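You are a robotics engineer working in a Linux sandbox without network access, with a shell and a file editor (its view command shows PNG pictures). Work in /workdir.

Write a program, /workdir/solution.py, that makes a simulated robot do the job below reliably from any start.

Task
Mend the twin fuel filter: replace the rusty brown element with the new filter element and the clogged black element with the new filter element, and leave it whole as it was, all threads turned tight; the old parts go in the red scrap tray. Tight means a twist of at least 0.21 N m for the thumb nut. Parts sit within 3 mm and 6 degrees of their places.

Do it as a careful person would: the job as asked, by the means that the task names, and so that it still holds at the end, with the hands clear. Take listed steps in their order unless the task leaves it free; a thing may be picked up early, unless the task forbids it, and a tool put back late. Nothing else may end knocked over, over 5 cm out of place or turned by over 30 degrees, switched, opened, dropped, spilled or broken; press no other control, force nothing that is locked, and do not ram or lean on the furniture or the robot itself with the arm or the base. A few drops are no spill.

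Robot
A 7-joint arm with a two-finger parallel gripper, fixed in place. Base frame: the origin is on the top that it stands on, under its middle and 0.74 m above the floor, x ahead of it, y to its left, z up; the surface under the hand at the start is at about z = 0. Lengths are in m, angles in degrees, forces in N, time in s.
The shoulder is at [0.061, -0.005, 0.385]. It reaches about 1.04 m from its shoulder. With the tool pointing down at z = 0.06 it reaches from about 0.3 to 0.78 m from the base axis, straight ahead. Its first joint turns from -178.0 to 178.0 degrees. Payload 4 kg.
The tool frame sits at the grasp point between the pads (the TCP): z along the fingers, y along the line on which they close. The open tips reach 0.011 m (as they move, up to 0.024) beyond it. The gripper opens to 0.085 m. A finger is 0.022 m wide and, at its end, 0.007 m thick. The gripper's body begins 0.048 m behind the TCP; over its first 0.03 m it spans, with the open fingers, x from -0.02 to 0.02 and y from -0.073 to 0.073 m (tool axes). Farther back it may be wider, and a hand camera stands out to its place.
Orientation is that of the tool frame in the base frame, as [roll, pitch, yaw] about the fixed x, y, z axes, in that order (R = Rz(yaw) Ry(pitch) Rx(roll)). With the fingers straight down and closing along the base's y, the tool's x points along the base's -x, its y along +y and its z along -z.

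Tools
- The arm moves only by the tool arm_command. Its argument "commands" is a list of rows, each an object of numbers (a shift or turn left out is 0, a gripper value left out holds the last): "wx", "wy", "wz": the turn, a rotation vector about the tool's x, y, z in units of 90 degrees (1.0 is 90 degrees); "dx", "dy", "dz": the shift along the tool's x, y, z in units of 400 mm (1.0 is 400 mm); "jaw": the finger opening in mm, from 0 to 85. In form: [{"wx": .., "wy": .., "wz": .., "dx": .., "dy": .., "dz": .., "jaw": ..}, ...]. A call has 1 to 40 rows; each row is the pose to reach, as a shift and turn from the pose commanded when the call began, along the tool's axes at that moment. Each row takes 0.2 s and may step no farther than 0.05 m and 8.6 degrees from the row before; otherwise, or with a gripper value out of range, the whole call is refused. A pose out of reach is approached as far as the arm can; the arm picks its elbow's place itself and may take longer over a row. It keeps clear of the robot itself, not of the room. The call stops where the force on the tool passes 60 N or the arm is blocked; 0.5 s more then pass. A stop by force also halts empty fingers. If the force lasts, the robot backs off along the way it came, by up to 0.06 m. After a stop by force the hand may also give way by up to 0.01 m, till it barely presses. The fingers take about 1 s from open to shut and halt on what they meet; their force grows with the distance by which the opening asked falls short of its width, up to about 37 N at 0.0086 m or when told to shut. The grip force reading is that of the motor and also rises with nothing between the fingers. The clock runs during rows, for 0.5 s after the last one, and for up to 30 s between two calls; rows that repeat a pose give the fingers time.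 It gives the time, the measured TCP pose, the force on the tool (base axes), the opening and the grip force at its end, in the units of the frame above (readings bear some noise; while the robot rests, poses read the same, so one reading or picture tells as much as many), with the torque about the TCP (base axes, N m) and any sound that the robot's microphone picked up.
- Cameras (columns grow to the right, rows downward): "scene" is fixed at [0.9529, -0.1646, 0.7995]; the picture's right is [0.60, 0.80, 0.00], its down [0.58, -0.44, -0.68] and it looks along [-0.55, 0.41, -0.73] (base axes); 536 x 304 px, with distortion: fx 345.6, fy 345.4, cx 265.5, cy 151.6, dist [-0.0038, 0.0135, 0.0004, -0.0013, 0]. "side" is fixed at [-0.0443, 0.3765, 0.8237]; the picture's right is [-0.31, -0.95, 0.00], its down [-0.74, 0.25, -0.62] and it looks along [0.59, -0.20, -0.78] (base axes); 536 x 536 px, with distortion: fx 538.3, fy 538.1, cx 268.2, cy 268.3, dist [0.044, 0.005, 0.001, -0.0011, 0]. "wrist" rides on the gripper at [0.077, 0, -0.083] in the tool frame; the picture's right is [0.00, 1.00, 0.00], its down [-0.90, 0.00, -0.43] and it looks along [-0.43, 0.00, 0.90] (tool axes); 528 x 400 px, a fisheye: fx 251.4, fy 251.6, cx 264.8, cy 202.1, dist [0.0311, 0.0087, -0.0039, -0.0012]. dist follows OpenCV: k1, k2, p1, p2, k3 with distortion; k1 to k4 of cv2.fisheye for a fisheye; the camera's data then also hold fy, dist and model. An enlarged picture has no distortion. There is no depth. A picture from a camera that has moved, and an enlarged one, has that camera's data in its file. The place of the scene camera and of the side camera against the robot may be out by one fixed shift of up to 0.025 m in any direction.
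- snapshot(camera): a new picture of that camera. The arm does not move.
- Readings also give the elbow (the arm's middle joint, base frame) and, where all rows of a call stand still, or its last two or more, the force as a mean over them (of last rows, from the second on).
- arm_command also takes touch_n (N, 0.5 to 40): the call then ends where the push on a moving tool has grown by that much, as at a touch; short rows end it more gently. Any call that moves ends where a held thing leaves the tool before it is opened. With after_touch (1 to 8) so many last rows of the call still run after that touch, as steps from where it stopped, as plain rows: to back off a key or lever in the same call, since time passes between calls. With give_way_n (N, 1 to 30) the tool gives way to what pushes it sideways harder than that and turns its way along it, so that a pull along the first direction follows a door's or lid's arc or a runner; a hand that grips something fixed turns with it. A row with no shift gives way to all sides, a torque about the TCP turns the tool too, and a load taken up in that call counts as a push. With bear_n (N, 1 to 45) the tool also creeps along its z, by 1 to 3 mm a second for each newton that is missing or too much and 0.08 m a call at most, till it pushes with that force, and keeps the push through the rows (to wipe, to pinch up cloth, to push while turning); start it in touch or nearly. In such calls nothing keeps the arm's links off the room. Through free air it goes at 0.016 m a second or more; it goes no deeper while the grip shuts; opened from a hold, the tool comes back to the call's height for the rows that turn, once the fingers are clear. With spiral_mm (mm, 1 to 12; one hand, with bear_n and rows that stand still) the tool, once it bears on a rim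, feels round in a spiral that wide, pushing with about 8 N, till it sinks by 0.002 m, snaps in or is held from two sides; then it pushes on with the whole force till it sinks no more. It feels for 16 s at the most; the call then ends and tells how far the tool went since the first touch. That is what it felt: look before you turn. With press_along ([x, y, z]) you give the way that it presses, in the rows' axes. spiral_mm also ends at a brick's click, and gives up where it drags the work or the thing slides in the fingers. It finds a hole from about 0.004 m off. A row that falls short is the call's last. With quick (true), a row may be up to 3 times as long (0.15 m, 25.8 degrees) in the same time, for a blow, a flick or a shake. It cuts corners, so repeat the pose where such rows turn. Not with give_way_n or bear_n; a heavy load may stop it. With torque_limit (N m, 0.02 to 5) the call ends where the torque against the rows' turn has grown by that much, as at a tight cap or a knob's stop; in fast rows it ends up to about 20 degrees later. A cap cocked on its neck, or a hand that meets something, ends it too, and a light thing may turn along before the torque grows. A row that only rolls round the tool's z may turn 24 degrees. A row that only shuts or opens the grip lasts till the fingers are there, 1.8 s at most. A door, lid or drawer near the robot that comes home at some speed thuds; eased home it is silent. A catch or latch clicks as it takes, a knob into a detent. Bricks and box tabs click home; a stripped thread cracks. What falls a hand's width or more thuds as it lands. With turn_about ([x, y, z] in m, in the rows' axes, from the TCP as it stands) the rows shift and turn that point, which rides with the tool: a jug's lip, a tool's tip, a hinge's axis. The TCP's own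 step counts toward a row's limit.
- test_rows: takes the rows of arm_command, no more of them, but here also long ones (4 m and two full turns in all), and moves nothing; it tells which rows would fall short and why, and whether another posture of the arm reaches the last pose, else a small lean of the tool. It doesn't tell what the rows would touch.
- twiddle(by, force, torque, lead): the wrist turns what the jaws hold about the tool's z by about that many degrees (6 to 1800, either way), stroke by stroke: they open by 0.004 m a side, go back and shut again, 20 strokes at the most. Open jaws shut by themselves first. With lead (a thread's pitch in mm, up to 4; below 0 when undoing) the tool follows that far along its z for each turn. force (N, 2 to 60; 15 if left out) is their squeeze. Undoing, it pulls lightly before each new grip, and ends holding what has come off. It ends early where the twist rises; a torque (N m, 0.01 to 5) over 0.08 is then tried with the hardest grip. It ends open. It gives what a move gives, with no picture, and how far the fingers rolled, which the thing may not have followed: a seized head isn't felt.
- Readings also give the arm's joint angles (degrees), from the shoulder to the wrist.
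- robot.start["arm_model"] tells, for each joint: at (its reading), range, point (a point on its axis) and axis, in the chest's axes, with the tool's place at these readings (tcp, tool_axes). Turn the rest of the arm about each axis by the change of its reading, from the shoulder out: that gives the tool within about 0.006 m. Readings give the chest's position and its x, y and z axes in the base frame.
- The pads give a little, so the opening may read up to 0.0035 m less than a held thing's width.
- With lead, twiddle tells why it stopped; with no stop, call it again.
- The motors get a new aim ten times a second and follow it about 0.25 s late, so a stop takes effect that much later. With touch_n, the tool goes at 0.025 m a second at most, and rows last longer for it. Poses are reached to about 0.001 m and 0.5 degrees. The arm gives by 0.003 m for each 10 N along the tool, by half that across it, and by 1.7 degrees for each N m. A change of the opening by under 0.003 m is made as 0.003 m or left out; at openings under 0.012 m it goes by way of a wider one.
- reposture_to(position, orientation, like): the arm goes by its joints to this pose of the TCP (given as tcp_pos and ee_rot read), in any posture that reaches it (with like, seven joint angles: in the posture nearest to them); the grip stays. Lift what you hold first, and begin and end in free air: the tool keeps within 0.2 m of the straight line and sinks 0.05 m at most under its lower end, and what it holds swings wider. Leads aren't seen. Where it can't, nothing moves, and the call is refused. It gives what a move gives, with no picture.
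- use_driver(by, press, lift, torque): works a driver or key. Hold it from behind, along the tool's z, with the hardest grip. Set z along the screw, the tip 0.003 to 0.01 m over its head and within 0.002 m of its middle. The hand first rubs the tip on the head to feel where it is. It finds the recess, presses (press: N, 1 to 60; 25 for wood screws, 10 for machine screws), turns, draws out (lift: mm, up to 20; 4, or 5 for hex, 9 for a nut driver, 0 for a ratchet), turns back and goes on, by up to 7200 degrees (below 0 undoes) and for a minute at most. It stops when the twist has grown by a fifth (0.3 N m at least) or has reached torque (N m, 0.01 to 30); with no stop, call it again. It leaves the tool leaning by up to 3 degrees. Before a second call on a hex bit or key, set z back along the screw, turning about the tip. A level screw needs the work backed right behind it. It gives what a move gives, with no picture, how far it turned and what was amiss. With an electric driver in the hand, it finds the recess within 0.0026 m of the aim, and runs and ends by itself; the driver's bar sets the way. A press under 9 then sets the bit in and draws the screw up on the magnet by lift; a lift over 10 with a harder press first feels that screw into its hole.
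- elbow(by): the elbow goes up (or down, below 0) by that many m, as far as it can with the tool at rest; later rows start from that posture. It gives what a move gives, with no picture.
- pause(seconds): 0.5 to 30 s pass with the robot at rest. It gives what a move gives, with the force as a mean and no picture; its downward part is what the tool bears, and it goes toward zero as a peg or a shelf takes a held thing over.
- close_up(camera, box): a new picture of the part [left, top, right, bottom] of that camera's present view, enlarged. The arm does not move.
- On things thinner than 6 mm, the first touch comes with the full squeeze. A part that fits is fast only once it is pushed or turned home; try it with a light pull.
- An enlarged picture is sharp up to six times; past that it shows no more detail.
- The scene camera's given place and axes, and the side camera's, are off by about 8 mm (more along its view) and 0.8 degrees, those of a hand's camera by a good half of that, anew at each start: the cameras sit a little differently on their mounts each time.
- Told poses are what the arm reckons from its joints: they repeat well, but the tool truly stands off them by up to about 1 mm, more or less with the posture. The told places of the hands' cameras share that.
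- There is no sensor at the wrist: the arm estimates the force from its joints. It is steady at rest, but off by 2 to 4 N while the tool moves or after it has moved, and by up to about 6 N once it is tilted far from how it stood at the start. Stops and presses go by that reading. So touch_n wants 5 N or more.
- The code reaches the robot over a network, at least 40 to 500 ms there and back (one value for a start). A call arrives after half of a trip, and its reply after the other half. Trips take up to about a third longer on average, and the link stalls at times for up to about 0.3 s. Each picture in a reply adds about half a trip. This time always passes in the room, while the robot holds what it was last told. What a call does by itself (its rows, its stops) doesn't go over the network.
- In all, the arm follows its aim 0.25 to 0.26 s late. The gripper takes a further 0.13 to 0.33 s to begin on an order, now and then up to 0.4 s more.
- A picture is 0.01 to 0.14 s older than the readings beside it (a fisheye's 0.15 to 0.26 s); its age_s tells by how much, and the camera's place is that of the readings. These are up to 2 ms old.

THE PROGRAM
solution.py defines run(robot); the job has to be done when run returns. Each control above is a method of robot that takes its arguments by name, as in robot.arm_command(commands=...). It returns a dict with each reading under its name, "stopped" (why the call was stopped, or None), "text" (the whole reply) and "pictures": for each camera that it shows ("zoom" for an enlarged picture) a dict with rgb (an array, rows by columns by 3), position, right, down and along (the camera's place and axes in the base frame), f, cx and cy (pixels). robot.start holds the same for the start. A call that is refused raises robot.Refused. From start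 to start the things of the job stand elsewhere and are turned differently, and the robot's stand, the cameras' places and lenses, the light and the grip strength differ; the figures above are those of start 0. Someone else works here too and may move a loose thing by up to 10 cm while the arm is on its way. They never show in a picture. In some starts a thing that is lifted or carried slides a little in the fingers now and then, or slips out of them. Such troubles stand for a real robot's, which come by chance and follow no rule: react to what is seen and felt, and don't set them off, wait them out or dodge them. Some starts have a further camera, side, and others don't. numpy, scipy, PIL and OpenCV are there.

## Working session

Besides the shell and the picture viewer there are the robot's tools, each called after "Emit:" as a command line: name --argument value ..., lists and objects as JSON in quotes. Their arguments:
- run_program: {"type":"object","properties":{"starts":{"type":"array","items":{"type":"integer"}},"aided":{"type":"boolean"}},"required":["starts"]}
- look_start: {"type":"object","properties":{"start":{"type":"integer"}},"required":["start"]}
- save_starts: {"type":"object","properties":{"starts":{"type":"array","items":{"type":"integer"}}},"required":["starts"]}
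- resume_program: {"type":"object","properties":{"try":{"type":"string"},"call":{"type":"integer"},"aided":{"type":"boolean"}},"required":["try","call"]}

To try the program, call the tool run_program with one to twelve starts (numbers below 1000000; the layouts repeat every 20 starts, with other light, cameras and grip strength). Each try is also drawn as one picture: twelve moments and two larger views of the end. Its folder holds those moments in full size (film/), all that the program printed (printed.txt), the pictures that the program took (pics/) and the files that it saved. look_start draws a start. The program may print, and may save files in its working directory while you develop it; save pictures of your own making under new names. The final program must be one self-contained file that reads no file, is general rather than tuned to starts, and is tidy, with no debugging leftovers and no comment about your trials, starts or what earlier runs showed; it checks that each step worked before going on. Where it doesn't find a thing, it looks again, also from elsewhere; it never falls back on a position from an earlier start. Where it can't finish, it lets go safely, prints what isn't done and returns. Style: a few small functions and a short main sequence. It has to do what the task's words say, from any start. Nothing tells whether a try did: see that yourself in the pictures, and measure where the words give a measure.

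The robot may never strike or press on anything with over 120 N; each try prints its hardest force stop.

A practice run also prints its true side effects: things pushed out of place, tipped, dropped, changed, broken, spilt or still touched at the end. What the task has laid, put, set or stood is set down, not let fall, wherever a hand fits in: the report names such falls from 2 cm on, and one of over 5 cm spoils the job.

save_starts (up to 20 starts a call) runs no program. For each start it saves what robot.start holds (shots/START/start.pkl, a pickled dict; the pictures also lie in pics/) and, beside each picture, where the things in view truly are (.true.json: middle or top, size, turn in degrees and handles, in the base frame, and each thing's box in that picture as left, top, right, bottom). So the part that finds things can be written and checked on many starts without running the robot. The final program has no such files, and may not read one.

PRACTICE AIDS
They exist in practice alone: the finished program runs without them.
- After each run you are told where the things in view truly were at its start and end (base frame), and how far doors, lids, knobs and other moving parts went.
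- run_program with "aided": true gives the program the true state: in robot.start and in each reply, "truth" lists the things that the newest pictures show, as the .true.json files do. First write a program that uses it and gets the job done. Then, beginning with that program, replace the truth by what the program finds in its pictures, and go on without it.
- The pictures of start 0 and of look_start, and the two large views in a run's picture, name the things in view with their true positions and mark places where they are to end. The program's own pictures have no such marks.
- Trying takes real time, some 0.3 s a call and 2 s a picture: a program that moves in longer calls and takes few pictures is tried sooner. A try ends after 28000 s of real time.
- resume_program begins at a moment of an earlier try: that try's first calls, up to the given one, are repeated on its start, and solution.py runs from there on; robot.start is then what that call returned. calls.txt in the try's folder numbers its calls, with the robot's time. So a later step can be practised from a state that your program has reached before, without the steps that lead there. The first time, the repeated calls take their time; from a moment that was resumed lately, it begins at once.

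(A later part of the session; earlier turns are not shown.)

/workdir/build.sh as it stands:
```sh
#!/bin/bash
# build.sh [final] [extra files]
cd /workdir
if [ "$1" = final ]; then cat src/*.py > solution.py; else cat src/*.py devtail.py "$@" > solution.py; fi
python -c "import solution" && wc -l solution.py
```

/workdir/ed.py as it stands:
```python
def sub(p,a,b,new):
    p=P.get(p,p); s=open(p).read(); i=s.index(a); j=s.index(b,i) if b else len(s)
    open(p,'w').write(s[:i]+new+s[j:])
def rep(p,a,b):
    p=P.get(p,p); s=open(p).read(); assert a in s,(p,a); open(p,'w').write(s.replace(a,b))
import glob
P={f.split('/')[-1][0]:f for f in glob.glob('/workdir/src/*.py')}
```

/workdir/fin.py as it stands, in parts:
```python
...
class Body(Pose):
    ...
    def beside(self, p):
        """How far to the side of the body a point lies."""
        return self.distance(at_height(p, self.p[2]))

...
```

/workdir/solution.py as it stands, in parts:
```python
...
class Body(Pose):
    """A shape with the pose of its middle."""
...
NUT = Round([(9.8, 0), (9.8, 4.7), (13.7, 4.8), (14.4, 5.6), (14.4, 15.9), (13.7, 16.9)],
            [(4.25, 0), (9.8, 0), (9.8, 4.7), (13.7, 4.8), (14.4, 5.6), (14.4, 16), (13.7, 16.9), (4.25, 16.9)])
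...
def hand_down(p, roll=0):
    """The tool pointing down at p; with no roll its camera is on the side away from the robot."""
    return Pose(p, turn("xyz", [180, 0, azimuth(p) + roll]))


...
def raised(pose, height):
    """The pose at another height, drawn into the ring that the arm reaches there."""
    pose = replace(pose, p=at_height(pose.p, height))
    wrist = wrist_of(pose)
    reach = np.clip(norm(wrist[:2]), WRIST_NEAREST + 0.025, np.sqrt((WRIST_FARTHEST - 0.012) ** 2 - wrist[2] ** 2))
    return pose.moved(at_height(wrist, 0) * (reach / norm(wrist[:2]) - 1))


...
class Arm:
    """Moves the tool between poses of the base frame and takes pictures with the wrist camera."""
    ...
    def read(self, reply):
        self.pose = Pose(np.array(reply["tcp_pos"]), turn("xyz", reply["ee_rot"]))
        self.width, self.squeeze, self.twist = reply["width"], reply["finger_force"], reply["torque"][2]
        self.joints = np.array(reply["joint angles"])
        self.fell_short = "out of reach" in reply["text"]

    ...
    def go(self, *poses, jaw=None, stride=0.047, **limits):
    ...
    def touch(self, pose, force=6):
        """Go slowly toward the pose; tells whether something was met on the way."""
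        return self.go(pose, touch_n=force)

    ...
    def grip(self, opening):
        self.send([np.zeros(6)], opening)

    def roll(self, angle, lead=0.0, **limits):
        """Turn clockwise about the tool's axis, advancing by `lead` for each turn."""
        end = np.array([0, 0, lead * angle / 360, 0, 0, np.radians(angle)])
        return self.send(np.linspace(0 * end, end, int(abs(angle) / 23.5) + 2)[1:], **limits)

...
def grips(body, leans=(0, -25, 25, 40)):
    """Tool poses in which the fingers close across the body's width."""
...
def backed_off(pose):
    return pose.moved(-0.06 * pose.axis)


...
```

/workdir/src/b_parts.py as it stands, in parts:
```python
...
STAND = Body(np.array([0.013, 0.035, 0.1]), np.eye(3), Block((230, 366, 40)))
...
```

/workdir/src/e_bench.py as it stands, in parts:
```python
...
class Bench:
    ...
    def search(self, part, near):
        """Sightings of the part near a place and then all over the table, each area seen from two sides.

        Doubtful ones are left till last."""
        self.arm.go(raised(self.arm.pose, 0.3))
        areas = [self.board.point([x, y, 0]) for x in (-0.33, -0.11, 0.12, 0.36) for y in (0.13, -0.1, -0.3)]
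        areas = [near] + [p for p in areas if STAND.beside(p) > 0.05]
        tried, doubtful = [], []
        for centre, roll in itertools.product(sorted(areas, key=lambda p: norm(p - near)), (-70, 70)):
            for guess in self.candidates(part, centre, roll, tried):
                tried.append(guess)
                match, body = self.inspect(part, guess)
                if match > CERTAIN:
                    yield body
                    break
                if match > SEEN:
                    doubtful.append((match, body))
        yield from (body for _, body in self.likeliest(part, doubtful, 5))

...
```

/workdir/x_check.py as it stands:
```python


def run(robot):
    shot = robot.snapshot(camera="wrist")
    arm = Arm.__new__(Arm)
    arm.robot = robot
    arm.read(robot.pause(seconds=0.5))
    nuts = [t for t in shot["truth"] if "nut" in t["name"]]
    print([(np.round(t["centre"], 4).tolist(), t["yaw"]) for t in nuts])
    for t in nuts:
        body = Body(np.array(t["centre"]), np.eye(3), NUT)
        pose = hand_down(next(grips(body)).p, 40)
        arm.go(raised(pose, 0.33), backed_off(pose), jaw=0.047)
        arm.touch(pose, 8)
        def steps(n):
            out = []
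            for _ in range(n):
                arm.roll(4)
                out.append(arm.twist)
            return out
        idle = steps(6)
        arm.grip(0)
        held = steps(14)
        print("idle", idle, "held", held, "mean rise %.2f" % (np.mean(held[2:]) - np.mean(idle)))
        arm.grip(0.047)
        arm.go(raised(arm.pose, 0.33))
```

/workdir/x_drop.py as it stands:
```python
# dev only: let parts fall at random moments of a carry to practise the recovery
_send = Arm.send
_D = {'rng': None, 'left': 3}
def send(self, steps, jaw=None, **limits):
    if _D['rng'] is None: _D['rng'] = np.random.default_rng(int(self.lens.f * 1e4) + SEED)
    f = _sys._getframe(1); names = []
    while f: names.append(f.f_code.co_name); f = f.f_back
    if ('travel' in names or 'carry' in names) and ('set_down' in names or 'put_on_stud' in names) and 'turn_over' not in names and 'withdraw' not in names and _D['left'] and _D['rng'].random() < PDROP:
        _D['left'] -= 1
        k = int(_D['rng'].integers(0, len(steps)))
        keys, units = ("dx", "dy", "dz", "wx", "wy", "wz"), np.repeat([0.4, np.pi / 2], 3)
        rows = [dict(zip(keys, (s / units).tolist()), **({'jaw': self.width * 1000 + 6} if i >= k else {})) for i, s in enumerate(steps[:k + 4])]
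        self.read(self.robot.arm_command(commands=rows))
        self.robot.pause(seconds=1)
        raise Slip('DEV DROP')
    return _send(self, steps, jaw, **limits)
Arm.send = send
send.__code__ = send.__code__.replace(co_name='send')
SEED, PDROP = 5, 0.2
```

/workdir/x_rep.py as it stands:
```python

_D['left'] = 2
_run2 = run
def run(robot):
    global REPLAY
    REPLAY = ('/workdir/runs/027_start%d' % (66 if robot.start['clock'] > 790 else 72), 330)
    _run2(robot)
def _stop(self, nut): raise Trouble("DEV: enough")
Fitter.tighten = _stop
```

View /workdir/my/f72.png

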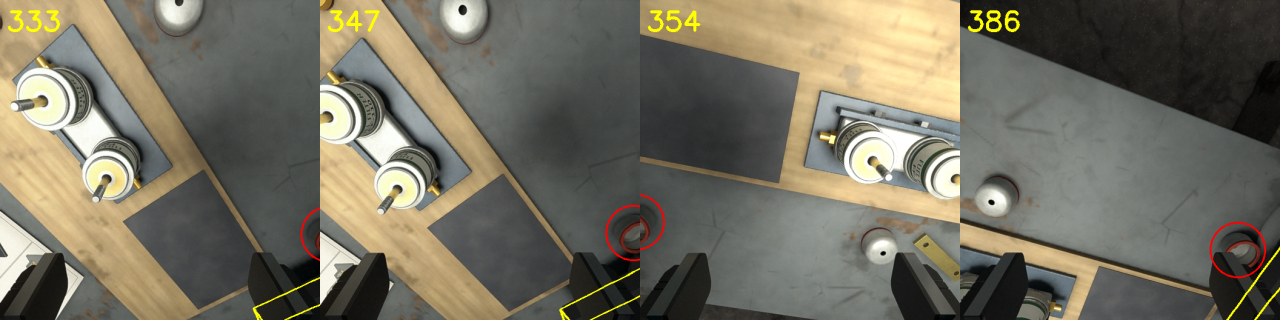

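```bash
cd /workdir && cat > /tmp/e.py <<'EOF'
from ed import *
rep('e','''        areas = [near] + [p for p in areas if STAND.beside(p) > 0.05]
''','''        areas = [p if STAND.beside(p) > 0.08 else np.r_[0.25, p[1:]] for p in (near, *areas)]
''')
rep('e','''        Doubtful ones are left till last."""''','''        Areas by the stand are seen from in front of it. Doubtful sightings are left till last."""''')
EOF
PYTHONPATH=/workdir python /tmp/e.py && ./build.sh x_drop.py x_rep.py
```

```text
1517 solution.py
```

Emit:
resume_program --try "027_start72" --call 330 --aided true

```text
start 72: the program ran to its end; ended at 1092 s after 148 calls; force stops 0; side effects: none; picture: runs/038_start72/film.png
truly, at the start (base frame, m): clamp bar middle [0.48, 0.255, 0.155], turned 0.0 degrees; new filter element middle [0.414, 0.405, 0.042], turned -173.0 degrees; filter bowl middle [0.434, 0.255, 0.134], turned 0.0 degrees; new filter element middle [0.256, 0.265, 0.044], turned 163.0 degrees; filter bowl middle [0.526, 0.255, 0.134], turned 0.0 degrees; thumb nut middle [0.434, 0.255, 0.167], turned 0.0 degrees; thumb nut middle [0.526, 0.255, 0.167], turned 0.0 degrees; rusty brown element middle [0.434, 0.255, 0.094], turned 0.0 degrees; clogged black element middle [0.526, 0.255, 0.094], turned 0.0 degrees; scrap top [0.725, 0.33, 0.016], turned 0.0 degrees
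truly, at the end (base frame, m): clamp bar middle [0.48, 0.255, 0.155], turned 0.0 degrees; new filter element middle [0.434, 0.254, 0.094], turned 173.0 degrees; filter bowl middle [0.434, 0.254, 0.134], turned -49.0 degrees; new filter element middle [0.526, 0.254, 0.094], turned 43.0 degrees; filter bowl middle [0.525, 0.255, 0.134], turned -1.0 degrees; thumb nut middle [0.641, 0.211, 0.021], turned 94.0 degrees; thumb nut middle [0.7, 0.211, 0.021], turned 137.0 degrees; rusty brown element middle [0.672, 0.35, 0.046], turned 77.0 degrees; clogged black element middle [0.724, 0.311, 0.046], turned 0.0 degrees; scrap top [0.725, 0.33, 0.016], turned 0.0 degrees; twin filter head middle [0.48, 0.255, 0.095], turned 0.0 degrees; filter board middle [0.48, 0.295, 0.007], turned 0.0 degrees; leaflet middle [0.49, 0.571, 0.133], turned 6.0 degrees; red scrap tray middle [0.725, 0.33, 0.026], turned 0.0 degrees
The first old element slipped from the fingers and has to be picked up again
The first bowl slipped from the fingers and has to be picked up again
Stopped, as DEV: enough. Not done: tighten the first thumb nut; tighten the second thumb nut; check on the first old element; check on the second old element
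```

```bash
cd /workdir && ./build.sh final && cp solution.py solution_039.py && cp solution.py fin.py && awk 'length>120' solution.py; grep -n -i "truth\|pickle\|open(\|DEV\|ROBOT_FOOT" solution.py; diff solution_029.py solution.py
```

```text
1413 solution.py
252d251
< ROBOT_FOOT = Body(np.array([-0.07, 0, 0.06]), np.eye(3), Block((400, 440, 120)))
254a254,258
> # The robot's own stand overhangs its pedestal and bears a mast.
> STAND = Body(np.array([0.013, 0.035, 0.1]), np.eye(3), Block((230, 366, 40)))
> PEDESTAL = Body(np.array([0.0, 0.035, 0.04]), np.eye(3), Block((210, 300, 80)))
> MAST = Body(np.array([-0.05, 0.17, 0.4]), np.eye(3), Block((100, 100, 560)))
> 
827c831
<         fixed = [*head_bodies(self.plate), *casting_bodies(self.plate), self.tray, self.board, ROBOT_FOOT]
---
>         fixed = [*head_bodies(self.plate), *casting_bodies(self.plate), self.tray, self.board, STAND]
835c839
<         return [*solids, *tray_walls(self.tray), leaflet]
---
>         return [*solids, *tray_walls(self.tray), leaflet, PEDESTAL, MAST]
991c995
<         Doubtful ones are left till last."""
---
>         Areas by the stand are seen from in front of it. Doubtful sightings are left till last."""
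993a998
>         areas = [p if STAND.beside(p) > 0.08 else np.r_[0.25, p[1:]] for p in (near, *areas)]
995c1000
<         for centre, roll in itertools.product(sorted([near] + areas, key=lambda p: norm(p - near)), (-70, 70)):
---
>         for centre, roll in itertools.product(sorted(areas, key=lambda p: norm(p - near)), (-70, 70)):
1102c1107
<         """Grasp the part, unscrew it if it is on a thread, and lift it straight up."""
---
>         """Grasp the part, free it from its thread or from under the stand, and lift it straight up."""
1103a1109
>         overhung = part.body.size + 0.01 - STAND.beside(part.body.p)
1105a1112,1114
>         elif overhung > 0:
>             outward = unit(at_height(part.body.p - STAND.p, 0))
>             self.arm.touch(self.arm.pose.moved((overhung + 0.02) * outward + 0.02 * UP), 10)
```

Emit:
run_program --starts '[20100,21101,22102,23103,24106,25107,26112,27114,28115,29117,30104,31119]' --aided false

```text
start 20100: the program ran to its end; ended at 1087 s after 517 calls; force stops 0; side effects: none; picture: runs/039_start20100/film.png
truly, at the start (base frame, m): clamp bar middle [0.48, 0.205, 0.155], turned 0.0 degrees; new filter element middle [0.386, 0.374, 0.042], turned -61.0 degrees; filter bowl middle [0.434, 0.205, 0.134], turned 0.0 degrees; new filter element middle [0.218, 0.285, 0.043], turned -56.0 degrees; filter bowl middle [0.526, 0.205, 0.134], turned 0.0 degrees; thumb nut middle [0.434, 0.205, 0.167], turned 0.0 degrees; thumb nut middle [0.526, 0.205, 0.167], turned 0.0 degrees; rusty brown element middle [0.434, 0.205, 0.094], turned 0.0 degrees; clogged black element middle [0.526, 0.205, 0.094], turned 0.0 degrees; scrap top [0.725, 0.28, 0.016], turned 0.0 degrees
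truly, at the end (base frame, m): clamp bar middle [0.479, 0.204, 0.155], turned 0.0 degrees; new filter element middle [0.434, 0.205, 0.094], turned 43.0 degrees; filter bowl middle [0.433, 0.204, 0.133], turned 0.0 degrees; new filter element middle [0.525, 0.205, 0.094], turned -161.0 degrees; filter bowl middle [0.525, 0.205, 0.133], turned 1.0 degrees; thumb nut middle [0.434, 0.205, 0.167], turned 47.0 degrees; thumb nut middle [0.526, 0.205, 0.167], turned 69.0 degrees; rusty brown element middle [0.671, 0.301, 0.046], turned 75.0 degrees; clogged black element middle [0.723, 0.26, 0.046], turned -15.0 degrees; scrap top [0.725, 0.28, 0.016], turned 0.0 degrees; red scrap tray middle [0.725, 0.28, 0.026], turned 0.0 degrees; twin filter head middle [0.48, 0.205, 0.095], turned 0.0 degrees; filter board middle [0.48, 0.245, 0.007], turned 0.0 degrees

start 21101: the program ran to its end; ended at 1081 s after 505 calls; force stops 0; side effects: none; picture: runs/039_start21101/film.png
truly, at the start (base frame, m): clamp bar middle [0.48, 0.205, 0.155], turned 0.0 degrees; new filter element middle [0.222, 0.25, 0.044], turned 70.0 degrees; filter bowl middle [0.434, 0.205, 0.134], turned 0.0 degrees; new filter element middle [0.225, 0.377, 0.042], turned -89.0 degrees; filter bowl middle [0.526, 0.205, 0.134], turned 0.0 degrees; thumb nut middle [0.434, 0.205, 0.167], turned 0.0 degrees; thumb nut middle [0.526, 0.205, 0.167], turned 0.0 degrees; rusty brown element middle [0.434, 0.205, 0.094], turned 0.0 degrees; clogged black element middle [0.526, 0.205, 0.094], turned 0.0 degrees; scrap top [0.725, 0.28, 0.016], turned 0.0 degrees
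truly, at the end (base frame, m): clamp bar middle [0.48, 0.203, 0.155], turned 0.0 degrees; new filter element middle [0.433, 0.204, 0.094], turned 85.0 degrees; filter bowl middle [0.433, 0.203, 0.133], turned 0.0 degrees; new filter element middle [0.526, 0.204, 0.094], turned -89.0 degrees; filter bowl middle [0.525, 0.203, 0.133], turned 1.0 degrees; thumb nut middle [0.433, 0.203, 0.167], turned 44.0 degrees; thumb nut middle [0.525, 0.204, 0.167], turned -9.0 degrees; rusty brown element middle [0.671, 0.298, 0.046], turned 75.0 degrees; clogged black element middle [0.725, 0.258, 0.046], turned -15.0 degrees; scrap top [0.725, 0.28, 0.016], turned 0.0 degrees; red scrap tray middle [0.725, 0.28, 0.026], turned 0.0 degrees; twin filter head middle [0.479, 0.203, 0.095], turned 0.0 degrees; filter board middle [0.48, 0.245, 0.007], turned 0.0 degrees; leaflet middle [0.489, 0.519, 0.133], turned -2.0 degrees

start 22102: the program ran to its end; ended at 1080 s after 534 calls; force stops 0; side effects: none; picture: runs/039_start22102/film.png
truly, at the start (base frame, m): clamp bar middle [0.484, -0.124, 0.155], turned -45.0 degrees; new filter element middle [0.315, 0.18, 0.042], turned 132.0 degrees; filter bowl middle [0.452, -0.091, 0.134], turned -45.0 degrees; new filter element middle [0.449, 0.108, 0.042], turned -57.0 degrees; filter bowl middle [0.517, -0.156, 0.134], turned -45.0 degrees; thumb nut middle [0.452, -0.091, 0.167], turned -45.0 degrees; thumb nut middle [0.517, -0.156, 0.167], turned -45.0 degrees; rusty brown element middle [0.452, -0.091, 0.094], turned -45.0 degrees; clogged black element middle [0.517, -0.156, 0.094], turned -45.0 degrees; scrap top [0.711, -0.244, 0.016], turned -45.0 degrees
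truly, at the end (base frame, m): clamp bar middle [0.484, -0.124, 0.155], turned -45.0 degrees; new filter element middle [0.452, -0.092, 0.094], turned 147.0 degrees; filter bowl middle [0.453, -0.093, 0.133], turned -45.0 degrees; new filter element middle [0.517, -0.158, 0.094], turned -117.0 degrees; filter bowl middle [0.518, -0.158, 0.133], turned -45.0 degrees; thumb nut middle [0.452, -0.092, 0.167], turned 13.0 degrees; thumb nut middle [0.517, -0.157, 0.167], turned 45.0 degrees; rusty brown element middle [0.69, -0.193, 0.046], turned 30.0 degrees; clogged black element middle [0.701, -0.255, 0.046], turned 16.0 degrees; scrap top [0.712, -0.243, 0.016], turned -45.0 degrees; red scrap tray middle [0.712, -0.243, 0.026], turned -45.0 degrees; twin filter head middle [0.485, -0.125, 0.095], turned -45.0 degrees; filter board middle [0.513, -0.096, 0.007], turned -45.0 degrees

start 23103: the program ran to its end; ended at 1044 s after 506 calls; force stops 0; side effects: none; picture: runs/039_start23103/film.png
truly, at the start (base frame, m): clamp bar middle [0.43, 0.255, 0.155], turned 0.0 degrees; new filter element middle [0.196, 0.341, 0.043], turned -38.0 degrees; filter bowl middle [0.384, 0.255, 0.134], turned 0.0 degrees; new filter element middle [0.361, 0.445, 0.038], turned -153.0 degrees; filter bowl middle [0.476, 0.255, 0.134], turned 0.0 degrees; thumb nut middle [0.384, 0.255, 0.167], turned 0.0 degrees; thumb nut middle [0.476, 0.255, 0.167], turned 0.0 degrees; rusty brown element middle [0.384, 0.255, 0.094], turned 0.0 degrees; clogged black element middle [0.476, 0.255, 0.094], turned 0.0 degrees; scrap top [0.675, 0.33, 0.016], turned 0.0 degrees; twin filter head middle [0.43, 0.255, 0.095], turned 0.0 degrees; filter board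 middle [0.43, 0.295, 0.007], turned 0.0 degrees; leaflet middle [0.432, 0.608, 0.133], turned -2.0 degrees
truly, at the end (base frame, m): clamp bar middle [0.431, 0.256, 0.155], turned 0.0 degrees; new filter element middle [0.476, 0.255, 0.094], turned -158.0 degrees; filter bowl middle [0.384, 0.256, 0.133], turned 0.0 degrees; new filter element middle [0.384, 0.256, 0.094], turned -8.0 degrees; filter bowl middle [0.477, 0.256, 0.133], turned -3.0 degrees; thumb nut middle [0.384, 0.255, 0.167], turned 48.0 degrees; thumb nut middle [0.476, 0.255, 0.167], turned -165.0 degrees; rusty brown element middle [0.619, 0.35, 0.046], turned 85.0 degrees; clogged black element middle [0.676, 0.312, 0.046], turned 45.0 degrees; scrap top [0.679, 0.33, 0.016], turned -1.0 degrees; red scrap tray middle [0.679, 0.33, 0.026], turned -1.0 degrees; twin filter head middle [0.43, 0.255, 0.095], turned 0.0 degrees; filter board middle [0.43, 0.295, 0.007], turned 0.0 degrees

start 24106: the program ran to its end; ended at 977 s after 508 calls; force stops 0; side effects: none; picture: runs/039_start24106/film.png
truly, at the start (base frame, m): clamp bar middle [0.48, 0.205, 0.155], turned 0.0 degrees; new filter element middle [0.243, 0.246, 0.044], turned -80.0 degrees; filter bowl middle [0.434, 0.205, 0.134], turned 0.0 degrees; new filter element middle [0.327, 0.258, 0.044], turned 100.0 degrees; filter bowl middle [0.526, 0.205, 0.134], turned 0.0 degrees; thumb nut middle [0.434, 0.205, 0.167], turned 0.0 degrees; thumb nut middle [0.526, 0.205, 0.167], turned 0.0 degrees; rusty brown element middle [0.434, 0.205, 0.094], turned 0.0 degrees; clogged black element middle [0.526, 0.205, 0.094], turned 0.0 degrees; scrap top [0.725, 0.28, 0.016], turned 0.0 degrees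; twin filter head middle [0.48, 0.205, 0.095], turned 0.0 degrees
truly, at the end (base frame, m): clamp bar middle [0.479, 0.204, 0.155], turned 0.0 degrees; new filter element middle [0.526, 0.204, 0.094], turned 160.0 degrees; filter bowl middle [0.433, 0.204, 0.133], turned 0.0 degrees; new filter element middle [0.434, 0.204, 0.094], turned 130.0 degrees; filter bowl middle [0.525, 0.204, 0.133], turned 0.0 degrees; thumb nut middle [0.434, 0.204, 0.167], turned 10.0 degrees; thumb nut middle [0.526, 0.204, 0.167], turned 78.0 degrees; rusty brown element middle [0.671, 0.301, 0.046], turned 75.0 degrees; clogged black element middle [0.724, 0.259, 0.046], turned -15.0 degrees; scrap top [0.725, 0.28, 0.016], turned 0.0 degrees; red scrap tray middle [0.725, 0.28, 0.026], turned 0.0 degrees; twin filter head middle [0.48, 0.204, 0.095], turned 0.0 degrees; filter board middle [0.48, 0.245, 0.007], turned 0.0 degrees; leaflet middle [0.506, 0.547, 0.133], turned 2.0 degrees

start 25107: the program ran to its end; ended at 1209 s after 537 calls; force stops 0; side effects: none; picture: runs/039_start25107/film.png
truly, at the start (base frame, m): clamp bar middle [0.38, 0.255, 0.155], turned 0.0 degrees; new filter element middle [0.272, 0.408, 0.042], turned 10.0 degrees; filter bowl middle [0.334, 0.255, 0.134], turned 0.0 degrees; new filter element middle [0.146, 0.299, 0.044], turned 37.0 degrees; filter bowl middle [0.426, 0.255, 0.134], turned 0.0 degrees; thumb nut middle [0.334, 0.255, 0.167], turned 0.0 degrees; thumb nut middle [0.426, 0.255, 0.167], turned 0.0 degrees; rusty brown element middle [0.334, 0.255, 0.094], turned 0.0 degrees; clogged black element middle [0.426, 0.255, 0.094], turned 0.0 degrees; scrap top [0.625, 0.33, 0.016], turned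 0.0 degrees; twin filter head middle [0.38, 0.255, 0.095], turned 0.0 degrees; filter board middle [0.38, 0.295, 0.007], turned 0.0 degrees
truly, at the end (base frame, m): clamp bar middle [0.379, 0.256, 0.155], turned 0.0 degrees; new filter element middle [0.334, 0.256, 0.094], turned 70.0 degrees; filter bowl middle [0.334, 0.256, 0.133], turned -24.0 degrees; new filter element middle [0.426, 0.256, 0.094], turned 52.0 degrees; filter bowl middle [0.425, 0.256, 0.133], turned 0.0 degrees; thumb nut middle [0.334, 0.256, 0.167], turned 48.0 degrees; thumb nut middle [0.426, 0.256, 0.167], turned 119.0 degrees; rusty brown element middle [0.572, 0.352, 0.046], turned 75.0 degrees; clogged black element middle [0.622, 0.312, 0.046], turned 60.0 degrees; scrap top [0.625, 0.33, 0.016], turned 0.0 degrees; red scrap tray middle [0.625, 0.33, 0.026], turned 0.0 degrees; leaflet middle [0.483, 0.581, 0.133], turned 6.0 degrees; twin filter head middle [0.38, 0.256, 0.095], turned 0.0 degrees; filter board middle [0.38, 0.295, 0.007], turned 0.0 degrees
The first thumb nut slipped from the fingers and has to be picked up again
The first thumb nut slipped from the fingers and has to be picked up again

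start 26112: the program ran to its end; ended at 972 s after 508 calls; force stops 0; side effects: none; picture: runs/039_start26112/film.png
truly, at the start (base frame, m): clamp bar middle [0.48, 0.255, 0.155], turned 0.0 degrees; new filter element middle [0.414, 0.405, 0.042], turned -173.0 degrees; filter bowl middle [0.434, 0.255, 0.134], turned 0.0 degrees; new filter element middle [0.256, 0.265, 0.044], turned 163.0 degrees; filter bowl middle [0.526, 0.255, 0.134], turned 0.0 degrees; thumb nut middle [0.434, 0.255, 0.167], turned 0.0 degrees; thumb nut middle [0.526, 0.255, 0.167], turned 0.0 degrees; rusty brown element middle [0.434, 0.255, 0.094], turned 0.0 degrees; clogged black element middle [0.526, 0.255, 0.094], turned 0.0 degrees; scrap top [0.725, 0.33, 0.016], turned 0.0 degrees; twin filter head middle [0.48, 0.255, 0.095], turned 0.0 degrees
truly, at the end (base frame, m): clamp bar middle [0.479, 0.254, 0.155], turned 0.0 degrees; new filter element middle [0.434, 0.254, 0.094], turned 127.0 degrees; filter bowl middle [0.433, 0.255, 0.133], turned 0.0 degrees; new filter element middle [0.526, 0.254, 0.094], turned 44.0 degrees; filter bowl middle [0.526, 0.255, 0.133], turned -1.0 degrees; thumb nut middle [0.433, 0.254, 0.167], turned 62.0 degrees; thumb nut middle [0.525, 0.254, 0.167], turned 68.0 degrees; rusty brown element middle [0.711, 0.31, 0.046], turned 75.0 degrees; clogged black element middle [0.67, 0.354, 0.046], turned -120.0 degrees; scrap top [0.725, 0.33, 0.016], turned 0.0 degrees; red scrap tray middle [0.725, 0.33, 0.026], turned 0.0 degrees; twin filter head middle [0.479, 0.254, 0.095], turned 0.0 degrees; filter board middle [0.48, 0.295, 0.007], turned 0.0 degrees; leaflet middle [0.49, 0.571, 0.133], turned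 6.0 degrees

start 27114: the program ran to its end; ended at 945 s after 521 calls; force stops 0; side effects: none; picture: runs/039_start27114/film.png
truly, at the start (base frame, m): clamp bar middle [0.43, 0.205, 0.155], turned 0.0 degrees; new filter element middle [0.208, 0.26, 0.044], turned -48.0 degrees; filter bowl middle [0.384, 0.205, 0.134], turned 0.0 degrees; new filter element middle [0.108, 0.348, 0.042], turned -19.0 degrees; filter bowl middle [0.476, 0.205, 0.134], turned 0.0 degrees; thumb nut middle [0.384, 0.205, 0.167], turned 0.0 degrees; thumb nut middle [0.476, 0.205, 0.167], turned 0.0 degrees; rusty brown element middle [0.384, 0.205, 0.094], turned 0.0 degrees; clogged black element middle [0.476, 0.205, 0.094], turned 0.0 degrees; scrap top [0.675, 0.28, 0.016], turned 0.0 degrees; twin filter head middle [0.43, 0.205, 0.095], turned 0.0 degrees
truly, at the end (base frame, m): clamp bar middle [0.43, 0.205, 0.155], turned 0.0 degrees; new filter element middle [0.383, 0.206, 0.094], turned -33.0 degrees; filter bowl middle [0.383, 0.205, 0.133], turned 0.0 degrees; new filter element middle [0.475, 0.205, 0.094], turned -79.0 degrees; filter bowl middle [0.475, 0.205, 0.133], turned -1.0 degrees; thumb nut middle [0.383, 0.206, 0.167], turned 50.0 degrees; thumb nut middle [0.475, 0.205, 0.167], turned 79.0 degrees; rusty brown element middle [0.623, 0.302, 0.046], turned 75.0 degrees; clogged black element middle [0.673, 0.261, 0.046], turned -45.0 degrees; scrap top [0.675, 0.28, 0.016], turned 0.0 degrees; red scrap tray middle [0.675, 0.28, 0.026], turned 0.0 degrees; twin filter head middle [0.429, 0.205, 0.095], turned 0.0 degrees; leaflet middle [0.487, 0.549, 0.133], turned -7.0 degrees; filter board middle [0.43, 0.245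, 0.007], turned 0.0 degrees

start 28115: the program ran to its end; ended at 936 s after 500 calls; force stops 0; side effects: none; picture: runs/039_start28115/film.png
truly, at the start (base frame, m): clamp bar middle [0.48, 0.205, 0.155], turned 0.0 degrees; new filter element middle [0.278, 0.372, 0.042], turned 18.0 degrees; filter bowl middle [0.434, 0.205, 0.134], turned 0.0 degrees; new filter element middle [0.312, 0.258, 0.044], turned 12.0 degrees; filter bowl middle [0.526, 0.205, 0.134], turned 0.0 degrees; thumb nut middle [0.434, 0.205, 0.167], turned 0.0 degrees; thumb nut middle [0.526, 0.205, 0.167], turned 0.0 degrees; rusty brown element middle [0.434, 0.205, 0.094], turned 0.0 degrees; clogged black element middle [0.526, 0.205, 0.094], turned 0.0 degrees; scrap top [0.725, 0.28, 0.016], turned 0.0 degrees; twin filter head middle [0.48, 0.205, 0.095], turned 0.0 degrees; filter board middle [0.48, 0.245, 0.007], turned 0.0 degrees
truly, at the end (base frame, m): clamp bar middle [0.48, 0.206, 0.155], turned 0.0 degrees; new filter element middle [0.526, 0.206, 0.094], turned 3.0 degrees; filter bowl middle [0.434, 0.206, 0.133], turned 13.0 degrees; new filter element middle [0.435, 0.206, 0.094], turned 42.0 degrees; filter bowl middle [0.527, 0.206, 0.133], turned 0.0 degrees; thumb nut middle [0.435, 0.206, 0.167], turned -13.0 degrees; thumb nut middle [0.527, 0.206, 0.167], turned 106.0 degrees; rusty brown element middle [0.674, 0.301, 0.046], turned 75.0 degrees; clogged black element middle [0.725, 0.261, 0.046], turned -15.0 degrees; scrap top [0.725, 0.28, 0.016], turned 0.0 degrees; red scrap tray middle [0.725, 0.28, 0.026], turned 0.0 degrees; twin filter head middle [0.481, 0.206, 0.095], turned 0.0 degrees; filter board middle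 [0.48, 0.245, 0.007], turned 0.0 degrees; leaflet middle [0.57, 0.571, 0.133], turned 3.0 degrees

start 29117: the program ran to its end; ended at 1021 s after 503 calls; force stops 0; side effects: none; picture: runs/039_start29117/film.png
truly, at the start (base frame, m): clamp bar middle [0.484, -0.124, 0.155], turned -45.0 degrees; new filter element middle [0.511, 0.007, 0.042], turned -67.0 degrees; filter bowl middle [0.452, -0.091, 0.134], turned -45.0 degrees; new filter element middle [0.337, -0.033, 0.044], turned 110.0 degrees; filter bowl middle [0.517, -0.156, 0.133], turned -45.0 degrees; thumb nut middle [0.452, -0.091, 0.167], turned -45.0 degrees; thumb nut middle [0.517, -0.156, 0.167], turned -45.0 degrees; rusty brown element middle [0.452, -0.091, 0.094], turned -45.0 degrees; clogged black element middle [0.517, -0.156, 0.094], turned -45.0 degrees; scrap top [0.711, -0.244, 0.016], turned -45.0 degrees; twin filter head middle [0.484, -0.124, 0.095], turned -45.0 degrees
truly, at the end (base frame, m): clamp bar middle [0.484, -0.124, 0.155], turned -45.0 degrees; new filter element middle [0.452, -0.091, 0.094], turned -8.0 degrees; filter bowl middle [0.452, -0.091, 0.133], turned -47.0 degrees; new filter element middle [0.516, -0.157, 0.094], turned 140.0 degrees; filter bowl middle [0.516, -0.156, 0.133], turned -46.0 degrees; thumb nut middle [0.452, -0.091, 0.167], turned 10.0 degrees; thumb nut middle [0.517, -0.156, 0.167], turned 34.0 degrees; rusty brown element middle [0.687, -0.192, 0.046], turned 30.0 degrees; clogged black element middle [0.695, -0.255, 0.046], turned 15.0 degrees; scrap top [0.711, -0.244, 0.016], turned -45.0 degrees; red scrap tray middle [0.711, -0.244, 0.026], turned -45.0 degrees; twin filter head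 middle [0.484, -0.124, 0.095], turned -45.0 degrees; filter board middle [0.513, -0.096, 0.007], turned -45.0 degrees

start 30104: the program ran to its end; ended at 979 s after 533 calls; force stops 0; side effects: none; picture: runs/039_start30104/film.png
truly, at the start (base frame, m): clamp bar middle [0.43, 0.205, 0.155], turned 0.0 degrees; new filter element middle [0.268, 0.349, 0.042], turned 135.0 degrees; filter bowl middle [0.384, 0.205, 0.134], turned 0.0 degrees; new filter element middle [0.25, 0.25, 0.044], turned 176.0 degrees; filter bowl middle [0.476, 0.205, 0.134], turned 0.0 degrees; thumb nut middle [0.384, 0.205, 0.167], turned 0.0 degrees; thumb nut middle [0.476, 0.205, 0.167], turned 0.0 degrees; rusty brown element middle [0.384, 0.205, 0.094], turned 0.0 degrees; clogged black element middle [0.476, 0.205, 0.094], turned 0.0 degrees; scrap top [0.675, 0.28, 0.016], turned 0.0 degrees; twin filter head middle [0.43, 0.205, 0.095], turned 0.0 degrees; filter board middle [0.43, 0.245, 0.007], turned 0.0 degrees; leaflet middle [0.448, 0.543, 0.133], turned -9.0 degrees; red scrap tray middle [0.675, 0.28, 0.026], turned 0.0 degrees
truly, at the end (base frame, m): clamp bar middle [0.429, 0.205, 0.155], turned -1.0 degrees; new filter element middle [0.475, 0.205, 0.094], turned 134.0 degrees; filter bowl middle [0.384, 0.205, 0.133], turned 0.0 degrees; new filter element middle [0.383, 0.205, 0.094], turned -165.0 degrees; filter bowl middle [0.475, 0.203, 0.133], turned -1.0 degrees; thumb nut middle [0.383, 0.204, 0.167], turned 53.0 degrees; thumb nut middle [0.475, 0.204, 0.167], turned 60.0 degrees; rusty brown element middle [0.621, 0.3, 0.046], turned 75.0 degrees; clogged black element middle [0.672, 0.26, 0.046], turned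 -45.0 degrees; scrap top [0.675, 0.28, 0.016], turned 0.0 degrees; red scrap tray middle [0.675, 0.28, 0.026], turned 0.0 degrees; twin filter head middle [0.429, 0.204, 0.095], turned 0.0 degrees; filter board middle [0.43, 0.245, 0.007], turned 0.0 degrees; leaflet middle [0.448, 0.543, 0.133], turned -9.0 degrees
The clamp bar slipped from the fingers and has to be picked up again

start 31119: the program ran to its end; ended at 1026 s after 539 calls; force stops 0; side effects: none; picture: runs/039_start31119/film.png
truly, at the start (base frame, m): clamp bar middle [0.43, 0.255, 0.155], turned 0.0 degrees; new filter element middle [0.383, 0.424, 0.042], turned 54.0 degrees; filter bowl middle [0.384, 0.255, 0.134], turned 0.0 degrees; new filter element middle [0.178, 0.285, 0.044], turned -93.0 degrees; filter bowl middle [0.476, 0.255, 0.134], turned 0.0 degrees; thumb nut middle [0.384, 0.255, 0.167], turned 0.0 degrees; thumb nut middle [0.476, 0.255, 0.167], turned 0.0 degrees; rusty brown element middle [0.384, 0.255, 0.094], turned 0.0 degrees; clogged black element middle [0.476, 0.255, 0.094], turned 0.0 degrees; scrap top [0.675, 0.33, 0.016], turned 0.0 degrees; twin filter head middle [0.43, 0.255, 0.095], turned 0.0 degrees; filter board middle [0.43, 0.295, 0.007], turned 0.0 degrees; leaflet middle [0.477, 0.597, 0.133], turned -1.0 degrees
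truly, at the end (base frame, m): clamp bar middle [0.43, 0.256, 0.155], turned 0.0 degrees; new filter element middle [0.384, 0.255, 0.094], turned 68.0 degrees; filter bowl middle [0.384, 0.255, 0.133], turned 14.0 degrees; new filter element middle [0.476, 0.255, 0.094], turned 147.0 degrees; filter bowl middle [0.476, 0.256, 0.133], turned -1.0 degrees; thumb nut middle [0.384, 0.255, 0.167], turned -6.0 degrees; thumb nut middle [0.476, 0.255, 0.167], turned 76.0 degrees; rusty brown element middle [0.618, 0.351, 0.046], turned 86.0 degrees; clogged black element middle [0.675, 0.311, 0.046], turned 45.0 degrees; scrap top [0.679, 0.33, 0.016], turned 0.0 degrees; red scrap tray middle [0.679, 0.33, 0.026], turned 0.0 degrees; twin filter head middle [0.43, 0.255, 0.095], turned 0.0 degrees; filter board middle [0.43, 0.295, 0.007], turned 0.0 degrees; leaflet middle [0.477, 0.597, 0.133], turned -1.0 degrees
```

View /workdir/runs/039_start23103/film.png

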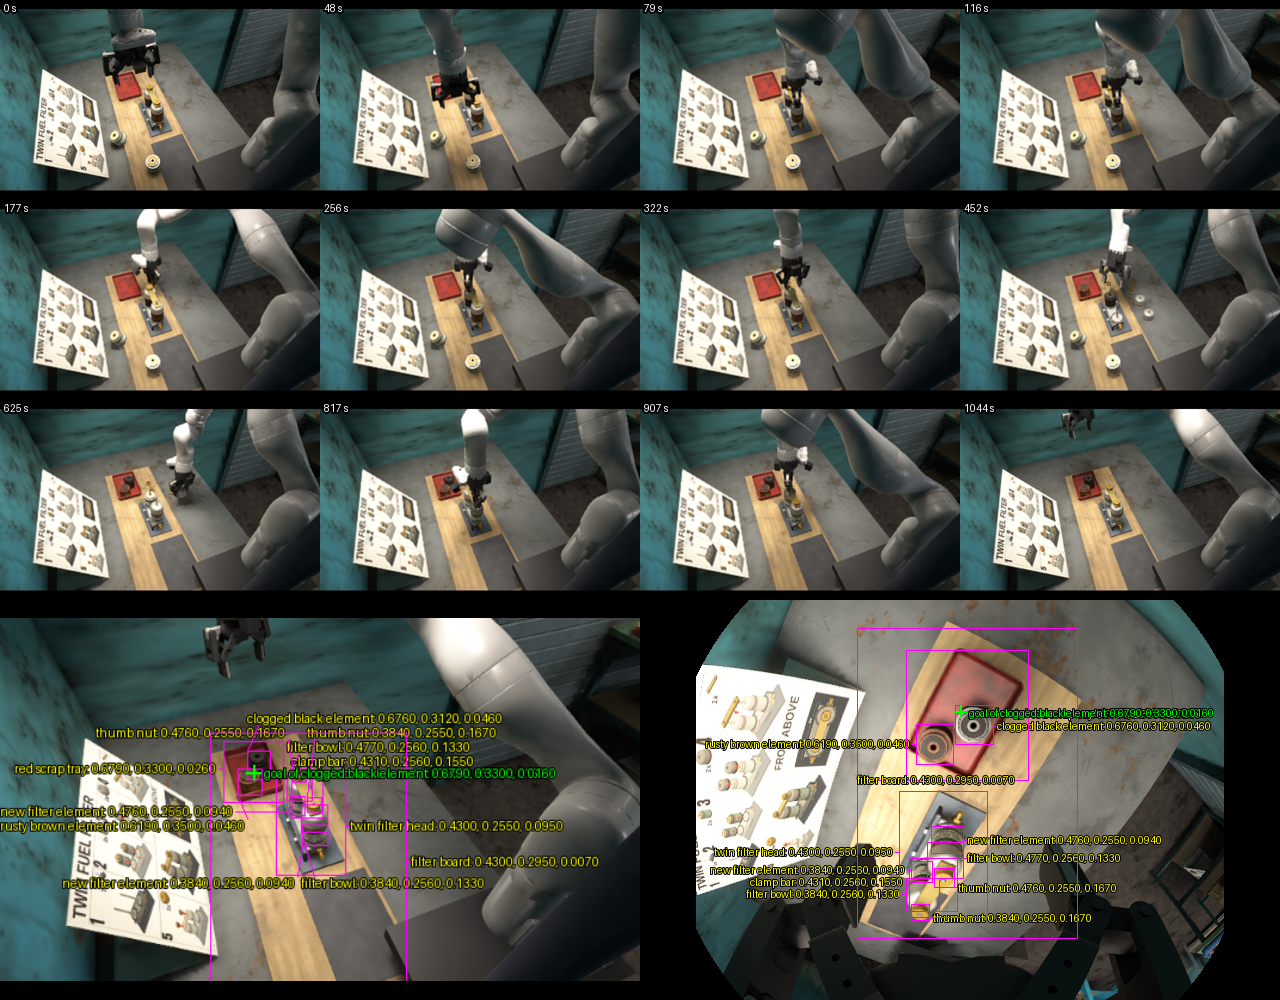

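```bash
cd /workdir && cmp solution.py solution_039.py && cat src/*.py | cmp - solution_039.py && tail -n1 runs/039_start23103/calls.txt && cat src/*.py x_check.py > solution.py
```

```text
506 1043.4 s arm_command
```

Emit:
resume_program --try "039_start23103" --call 506 --aided true

```text
start 23103: the program ran to its end; ended at 1109 s after 52 calls; force stops 0; side effects: none; picture: runs/040_start23103/film.png
truly, at the start (base frame, m): clamp bar middle [0.43, 0.255, 0.155], turned 0.0 degrees; new filter element middle [0.196, 0.341, 0.043], turned -38.0 degrees; filter bowl middle [0.384, 0.255, 0.134], turned 0.0 degrees; new filter element middle [0.361, 0.445, 0.038], turned -153.0 degrees; filter bowl middle [0.476, 0.255, 0.134], turned 0.0 degrees; thumb nut middle [0.384, 0.255, 0.167], turned 0.0 degrees; thumb nut middle [0.476, 0.255, 0.167], turned 0.0 degrees; rusty brown element middle [0.384, 0.255, 0.094], turned 0.0 degrees; clogged black element middle [0.476, 0.255, 0.094], turned 0.0 degrees; scrap top [0.675, 0.33, 0.016], turned 0.0 degrees; twin filter head middle [0.43, 0.255, 0.095], turned 0.0 degrees; filter board middle [0.43, 0.295, 0.007], turned 0.0 degrees; leaflet middle [0.432, 0.608, 0.133], turned -2.0 degrees
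truly, at the end (base frame, m): clamp bar middle [0.431, 0.256, 0.155], turned 0.0 degrees; new filter element middle [0.476, 0.255, 0.094], turned -158.0 degrees; filter bowl middle [0.384, 0.257, 0.133], turned 0.0 degrees; new filter element middle [0.384, 0.256, 0.094], turned -8.0 degrees; filter bowl middle [0.477, 0.256, 0.133], turned -3.0 degrees; thumb nut middle [0.384, 0.256, 0.167], turned 46.0 degrees; thumb nut middle [0.476, 0.255, 0.167], turned -174.0 degrees; rusty brown element middle [0.619, 0.35, 0.046], turned 85.0 degrees; clogged black element middle [0.676, 0.312, 0.046], turned 45.0 degrees; scrap top [0.679, 0.33, 0.016], turned -1.0 degrees; twin filter head middle [0.43, 0.256, 0.095], turned 0.0 degrees; filter board middle [0.43, 0.295, 0.007], turned 0.0 degrees; red scrap tray middle [0.679, 0.33, 0.026], turned -1.0 degrees; leaflet middle [0.432, 0.608, 0.133], turned -2.0 degrees
[([0.384, 0.255, 0.167], 48.0), ([0.476, 0.255, 0.167], -165.0)]
idle [0.09, 0.13, 0.16, 0.09, 0.04, 0.03] held [0.51, 0.33, 0.2, 0.28, 0.23, 0.6, 0.59, 0.57, 0.57, 0.4, 0.29, 0.2, 0.23, 0.56] mean rise 0.30
idle [0.08, 0.0, 0.05, 0.05, 0.0, 0.02] held [0.43, 0.01, 0.13, 0.27, 0.47, 0.61, 0.67, 0.84, 0.62, 0.41, 0.39, 0.24, 0.14, 0.34] mean rise 0.39
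```

```bash
cd /workdir && cat > x_check2.py <<'EOF'


def run(robot):
    def nut():
        return max((t for t in robot.snapshot(camera="wrist")["truth"] if "nut" in t["name"]), key=lambda t: t["centre"][0])
    t = nut()
    arm = Arm.__new__(Arm)
    arm.robot = robot
    arm.read(robot.pause(seconds=0.5))
    pose = hand_down(next(grips(Body(np.array(t["centre"]), np.eye(3), NUT))).p, 40)
    arm.go(raised(pose, 0.33), backed_off(pose), jaw=0.047)
    arm.touch(pose, 8)
    def steps(n, by, look=True):
        out = []
        for _ in range(n):
            arm.roll(by)
            out.append(f"{int(nut()['yaw']) % 360}:{arm.twist}" if look else str(arm.twist))
        return " ".join(out)
    print("idle", steps(6, 3, False))
    arm.grip(0)
    print("back", steps(20, -3))
    print("on", steps(30, 3))
    arm.grip(0.047)
    arm.go(raised(arm.pose, 0.33))
EOF
cat src/*.py x_check2.py > solution.py
```

```text
(no output)
```

Emit:
resume_program --try "039_start23103" --call 506 --aided true

```text
start 23103: the program ran to its end; ended at 1127 s after 113 calls; force stops 0; side effects: none; picture: runs/041_start23103/film.png
truly, at the start (base frame, m): clamp bar middle [0.43, 0.255, 0.155], turned 0.0 degrees; new filter element middle [0.196, 0.341, 0.043], turned -38.0 degrees; filter bowl middle [0.384, 0.255, 0.134], turned 0.0 degrees; new filter element middle [0.361, 0.445, 0.038], turned -153.0 degrees; filter bowl middle [0.476, 0.255, 0.134], turned 0.0 degrees; thumb nut middle [0.384, 0.255, 0.167], turned 0.0 degrees; thumb nut middle [0.476, 0.255, 0.167], turned 0.0 degrees; rusty brown element middle [0.384, 0.255, 0.094], turned 0.0 degrees; clogged black element middle [0.476, 0.255, 0.094], turned 0.0 degrees; scrap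 top [0.675, 0.33, 0.016], turned 0.0 degrees; twin filter head middle [0.43, 0.255, 0.095], turned 0.0 degrees; filter board middle [0.43, 0.295, 0.007], turned 0.0 degrees; leaflet middle [0.432, 0.608, 0.133], turned -2.0 degrees
truly, at the end (base frame, m): clamp bar middle [0.431, 0.256, 0.155], turned 0.0 degrees; new filter element middle [0.476, 0.255, 0.094], turned -158.0 degrees; filter bowl middle [0.384, 0.256, 0.133], turned 0.0 degrees; new filter element middle [0.384, 0.256, 0.094], turned -8.0 degrees; filter bowl middle [0.477, 0.256, 0.133], turned -3.0 degrees; thumb nut middle [0.384, 0.256, 0.167], turned 48.0 degrees; thumb nut middle [0.476, 0.255, 0.167], turned -178.0 degrees; rusty brown element middle [0.619, 0.35, 0.046], turned 85.0 degrees; clogged black element middle [0.676, 0.312, 0.046], turned 45.0 degrees; scrap top [0.679, 0.33, 0.016], turned -1.0 degrees; twin filter head middle [0.43, 0.255, 0.095], turned 0.0 degrees; filter board middle [0.43, 0.295, 0.007], turned 0.0 degrees; red scrap tray middle [0.679, 0.33, 0.026], turned -1.0 degrees; leaflet middle [0.432, 0.608, 0.133], turned -2.0 degrees
idle 0.11 0.09 0.05 0.08 0.11 0.06
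back 195:0.04 195:-0.25 196:-0.35 198:-0.37 201:-0.15 204:-0.48 207:-0.36 210:-0.27 213:-0.08 216:-0.07 219:-0.12 222:-0.25 225:-0.23 228:-0.04 231:-0.17 235:0.01 238:-0.15 241:0.06 244:-0.04 247:-0.07
on 244:0.03 241:0.03 238:0.02 235:0.16 232:0.25 229:0.1 227:0.15 224:0.18 221:0.36 219:0.26 216:0.39 213:0.36 210:0.55 208:0.49 205:0.58 203:0.48 199:0.35 197:0.41 195:0.47 192:0.62 190:0.55 187:0.55 184:0.65 183:0.63 182:0.46 182:0.64 182:0.46 182:0.34 182:0.2 182:0.25
```

```bash
cd /workdir && ./build.sh final && cmp solution.py solution_039.py && echo restored
```

```text
1413 solution.py
restored
```

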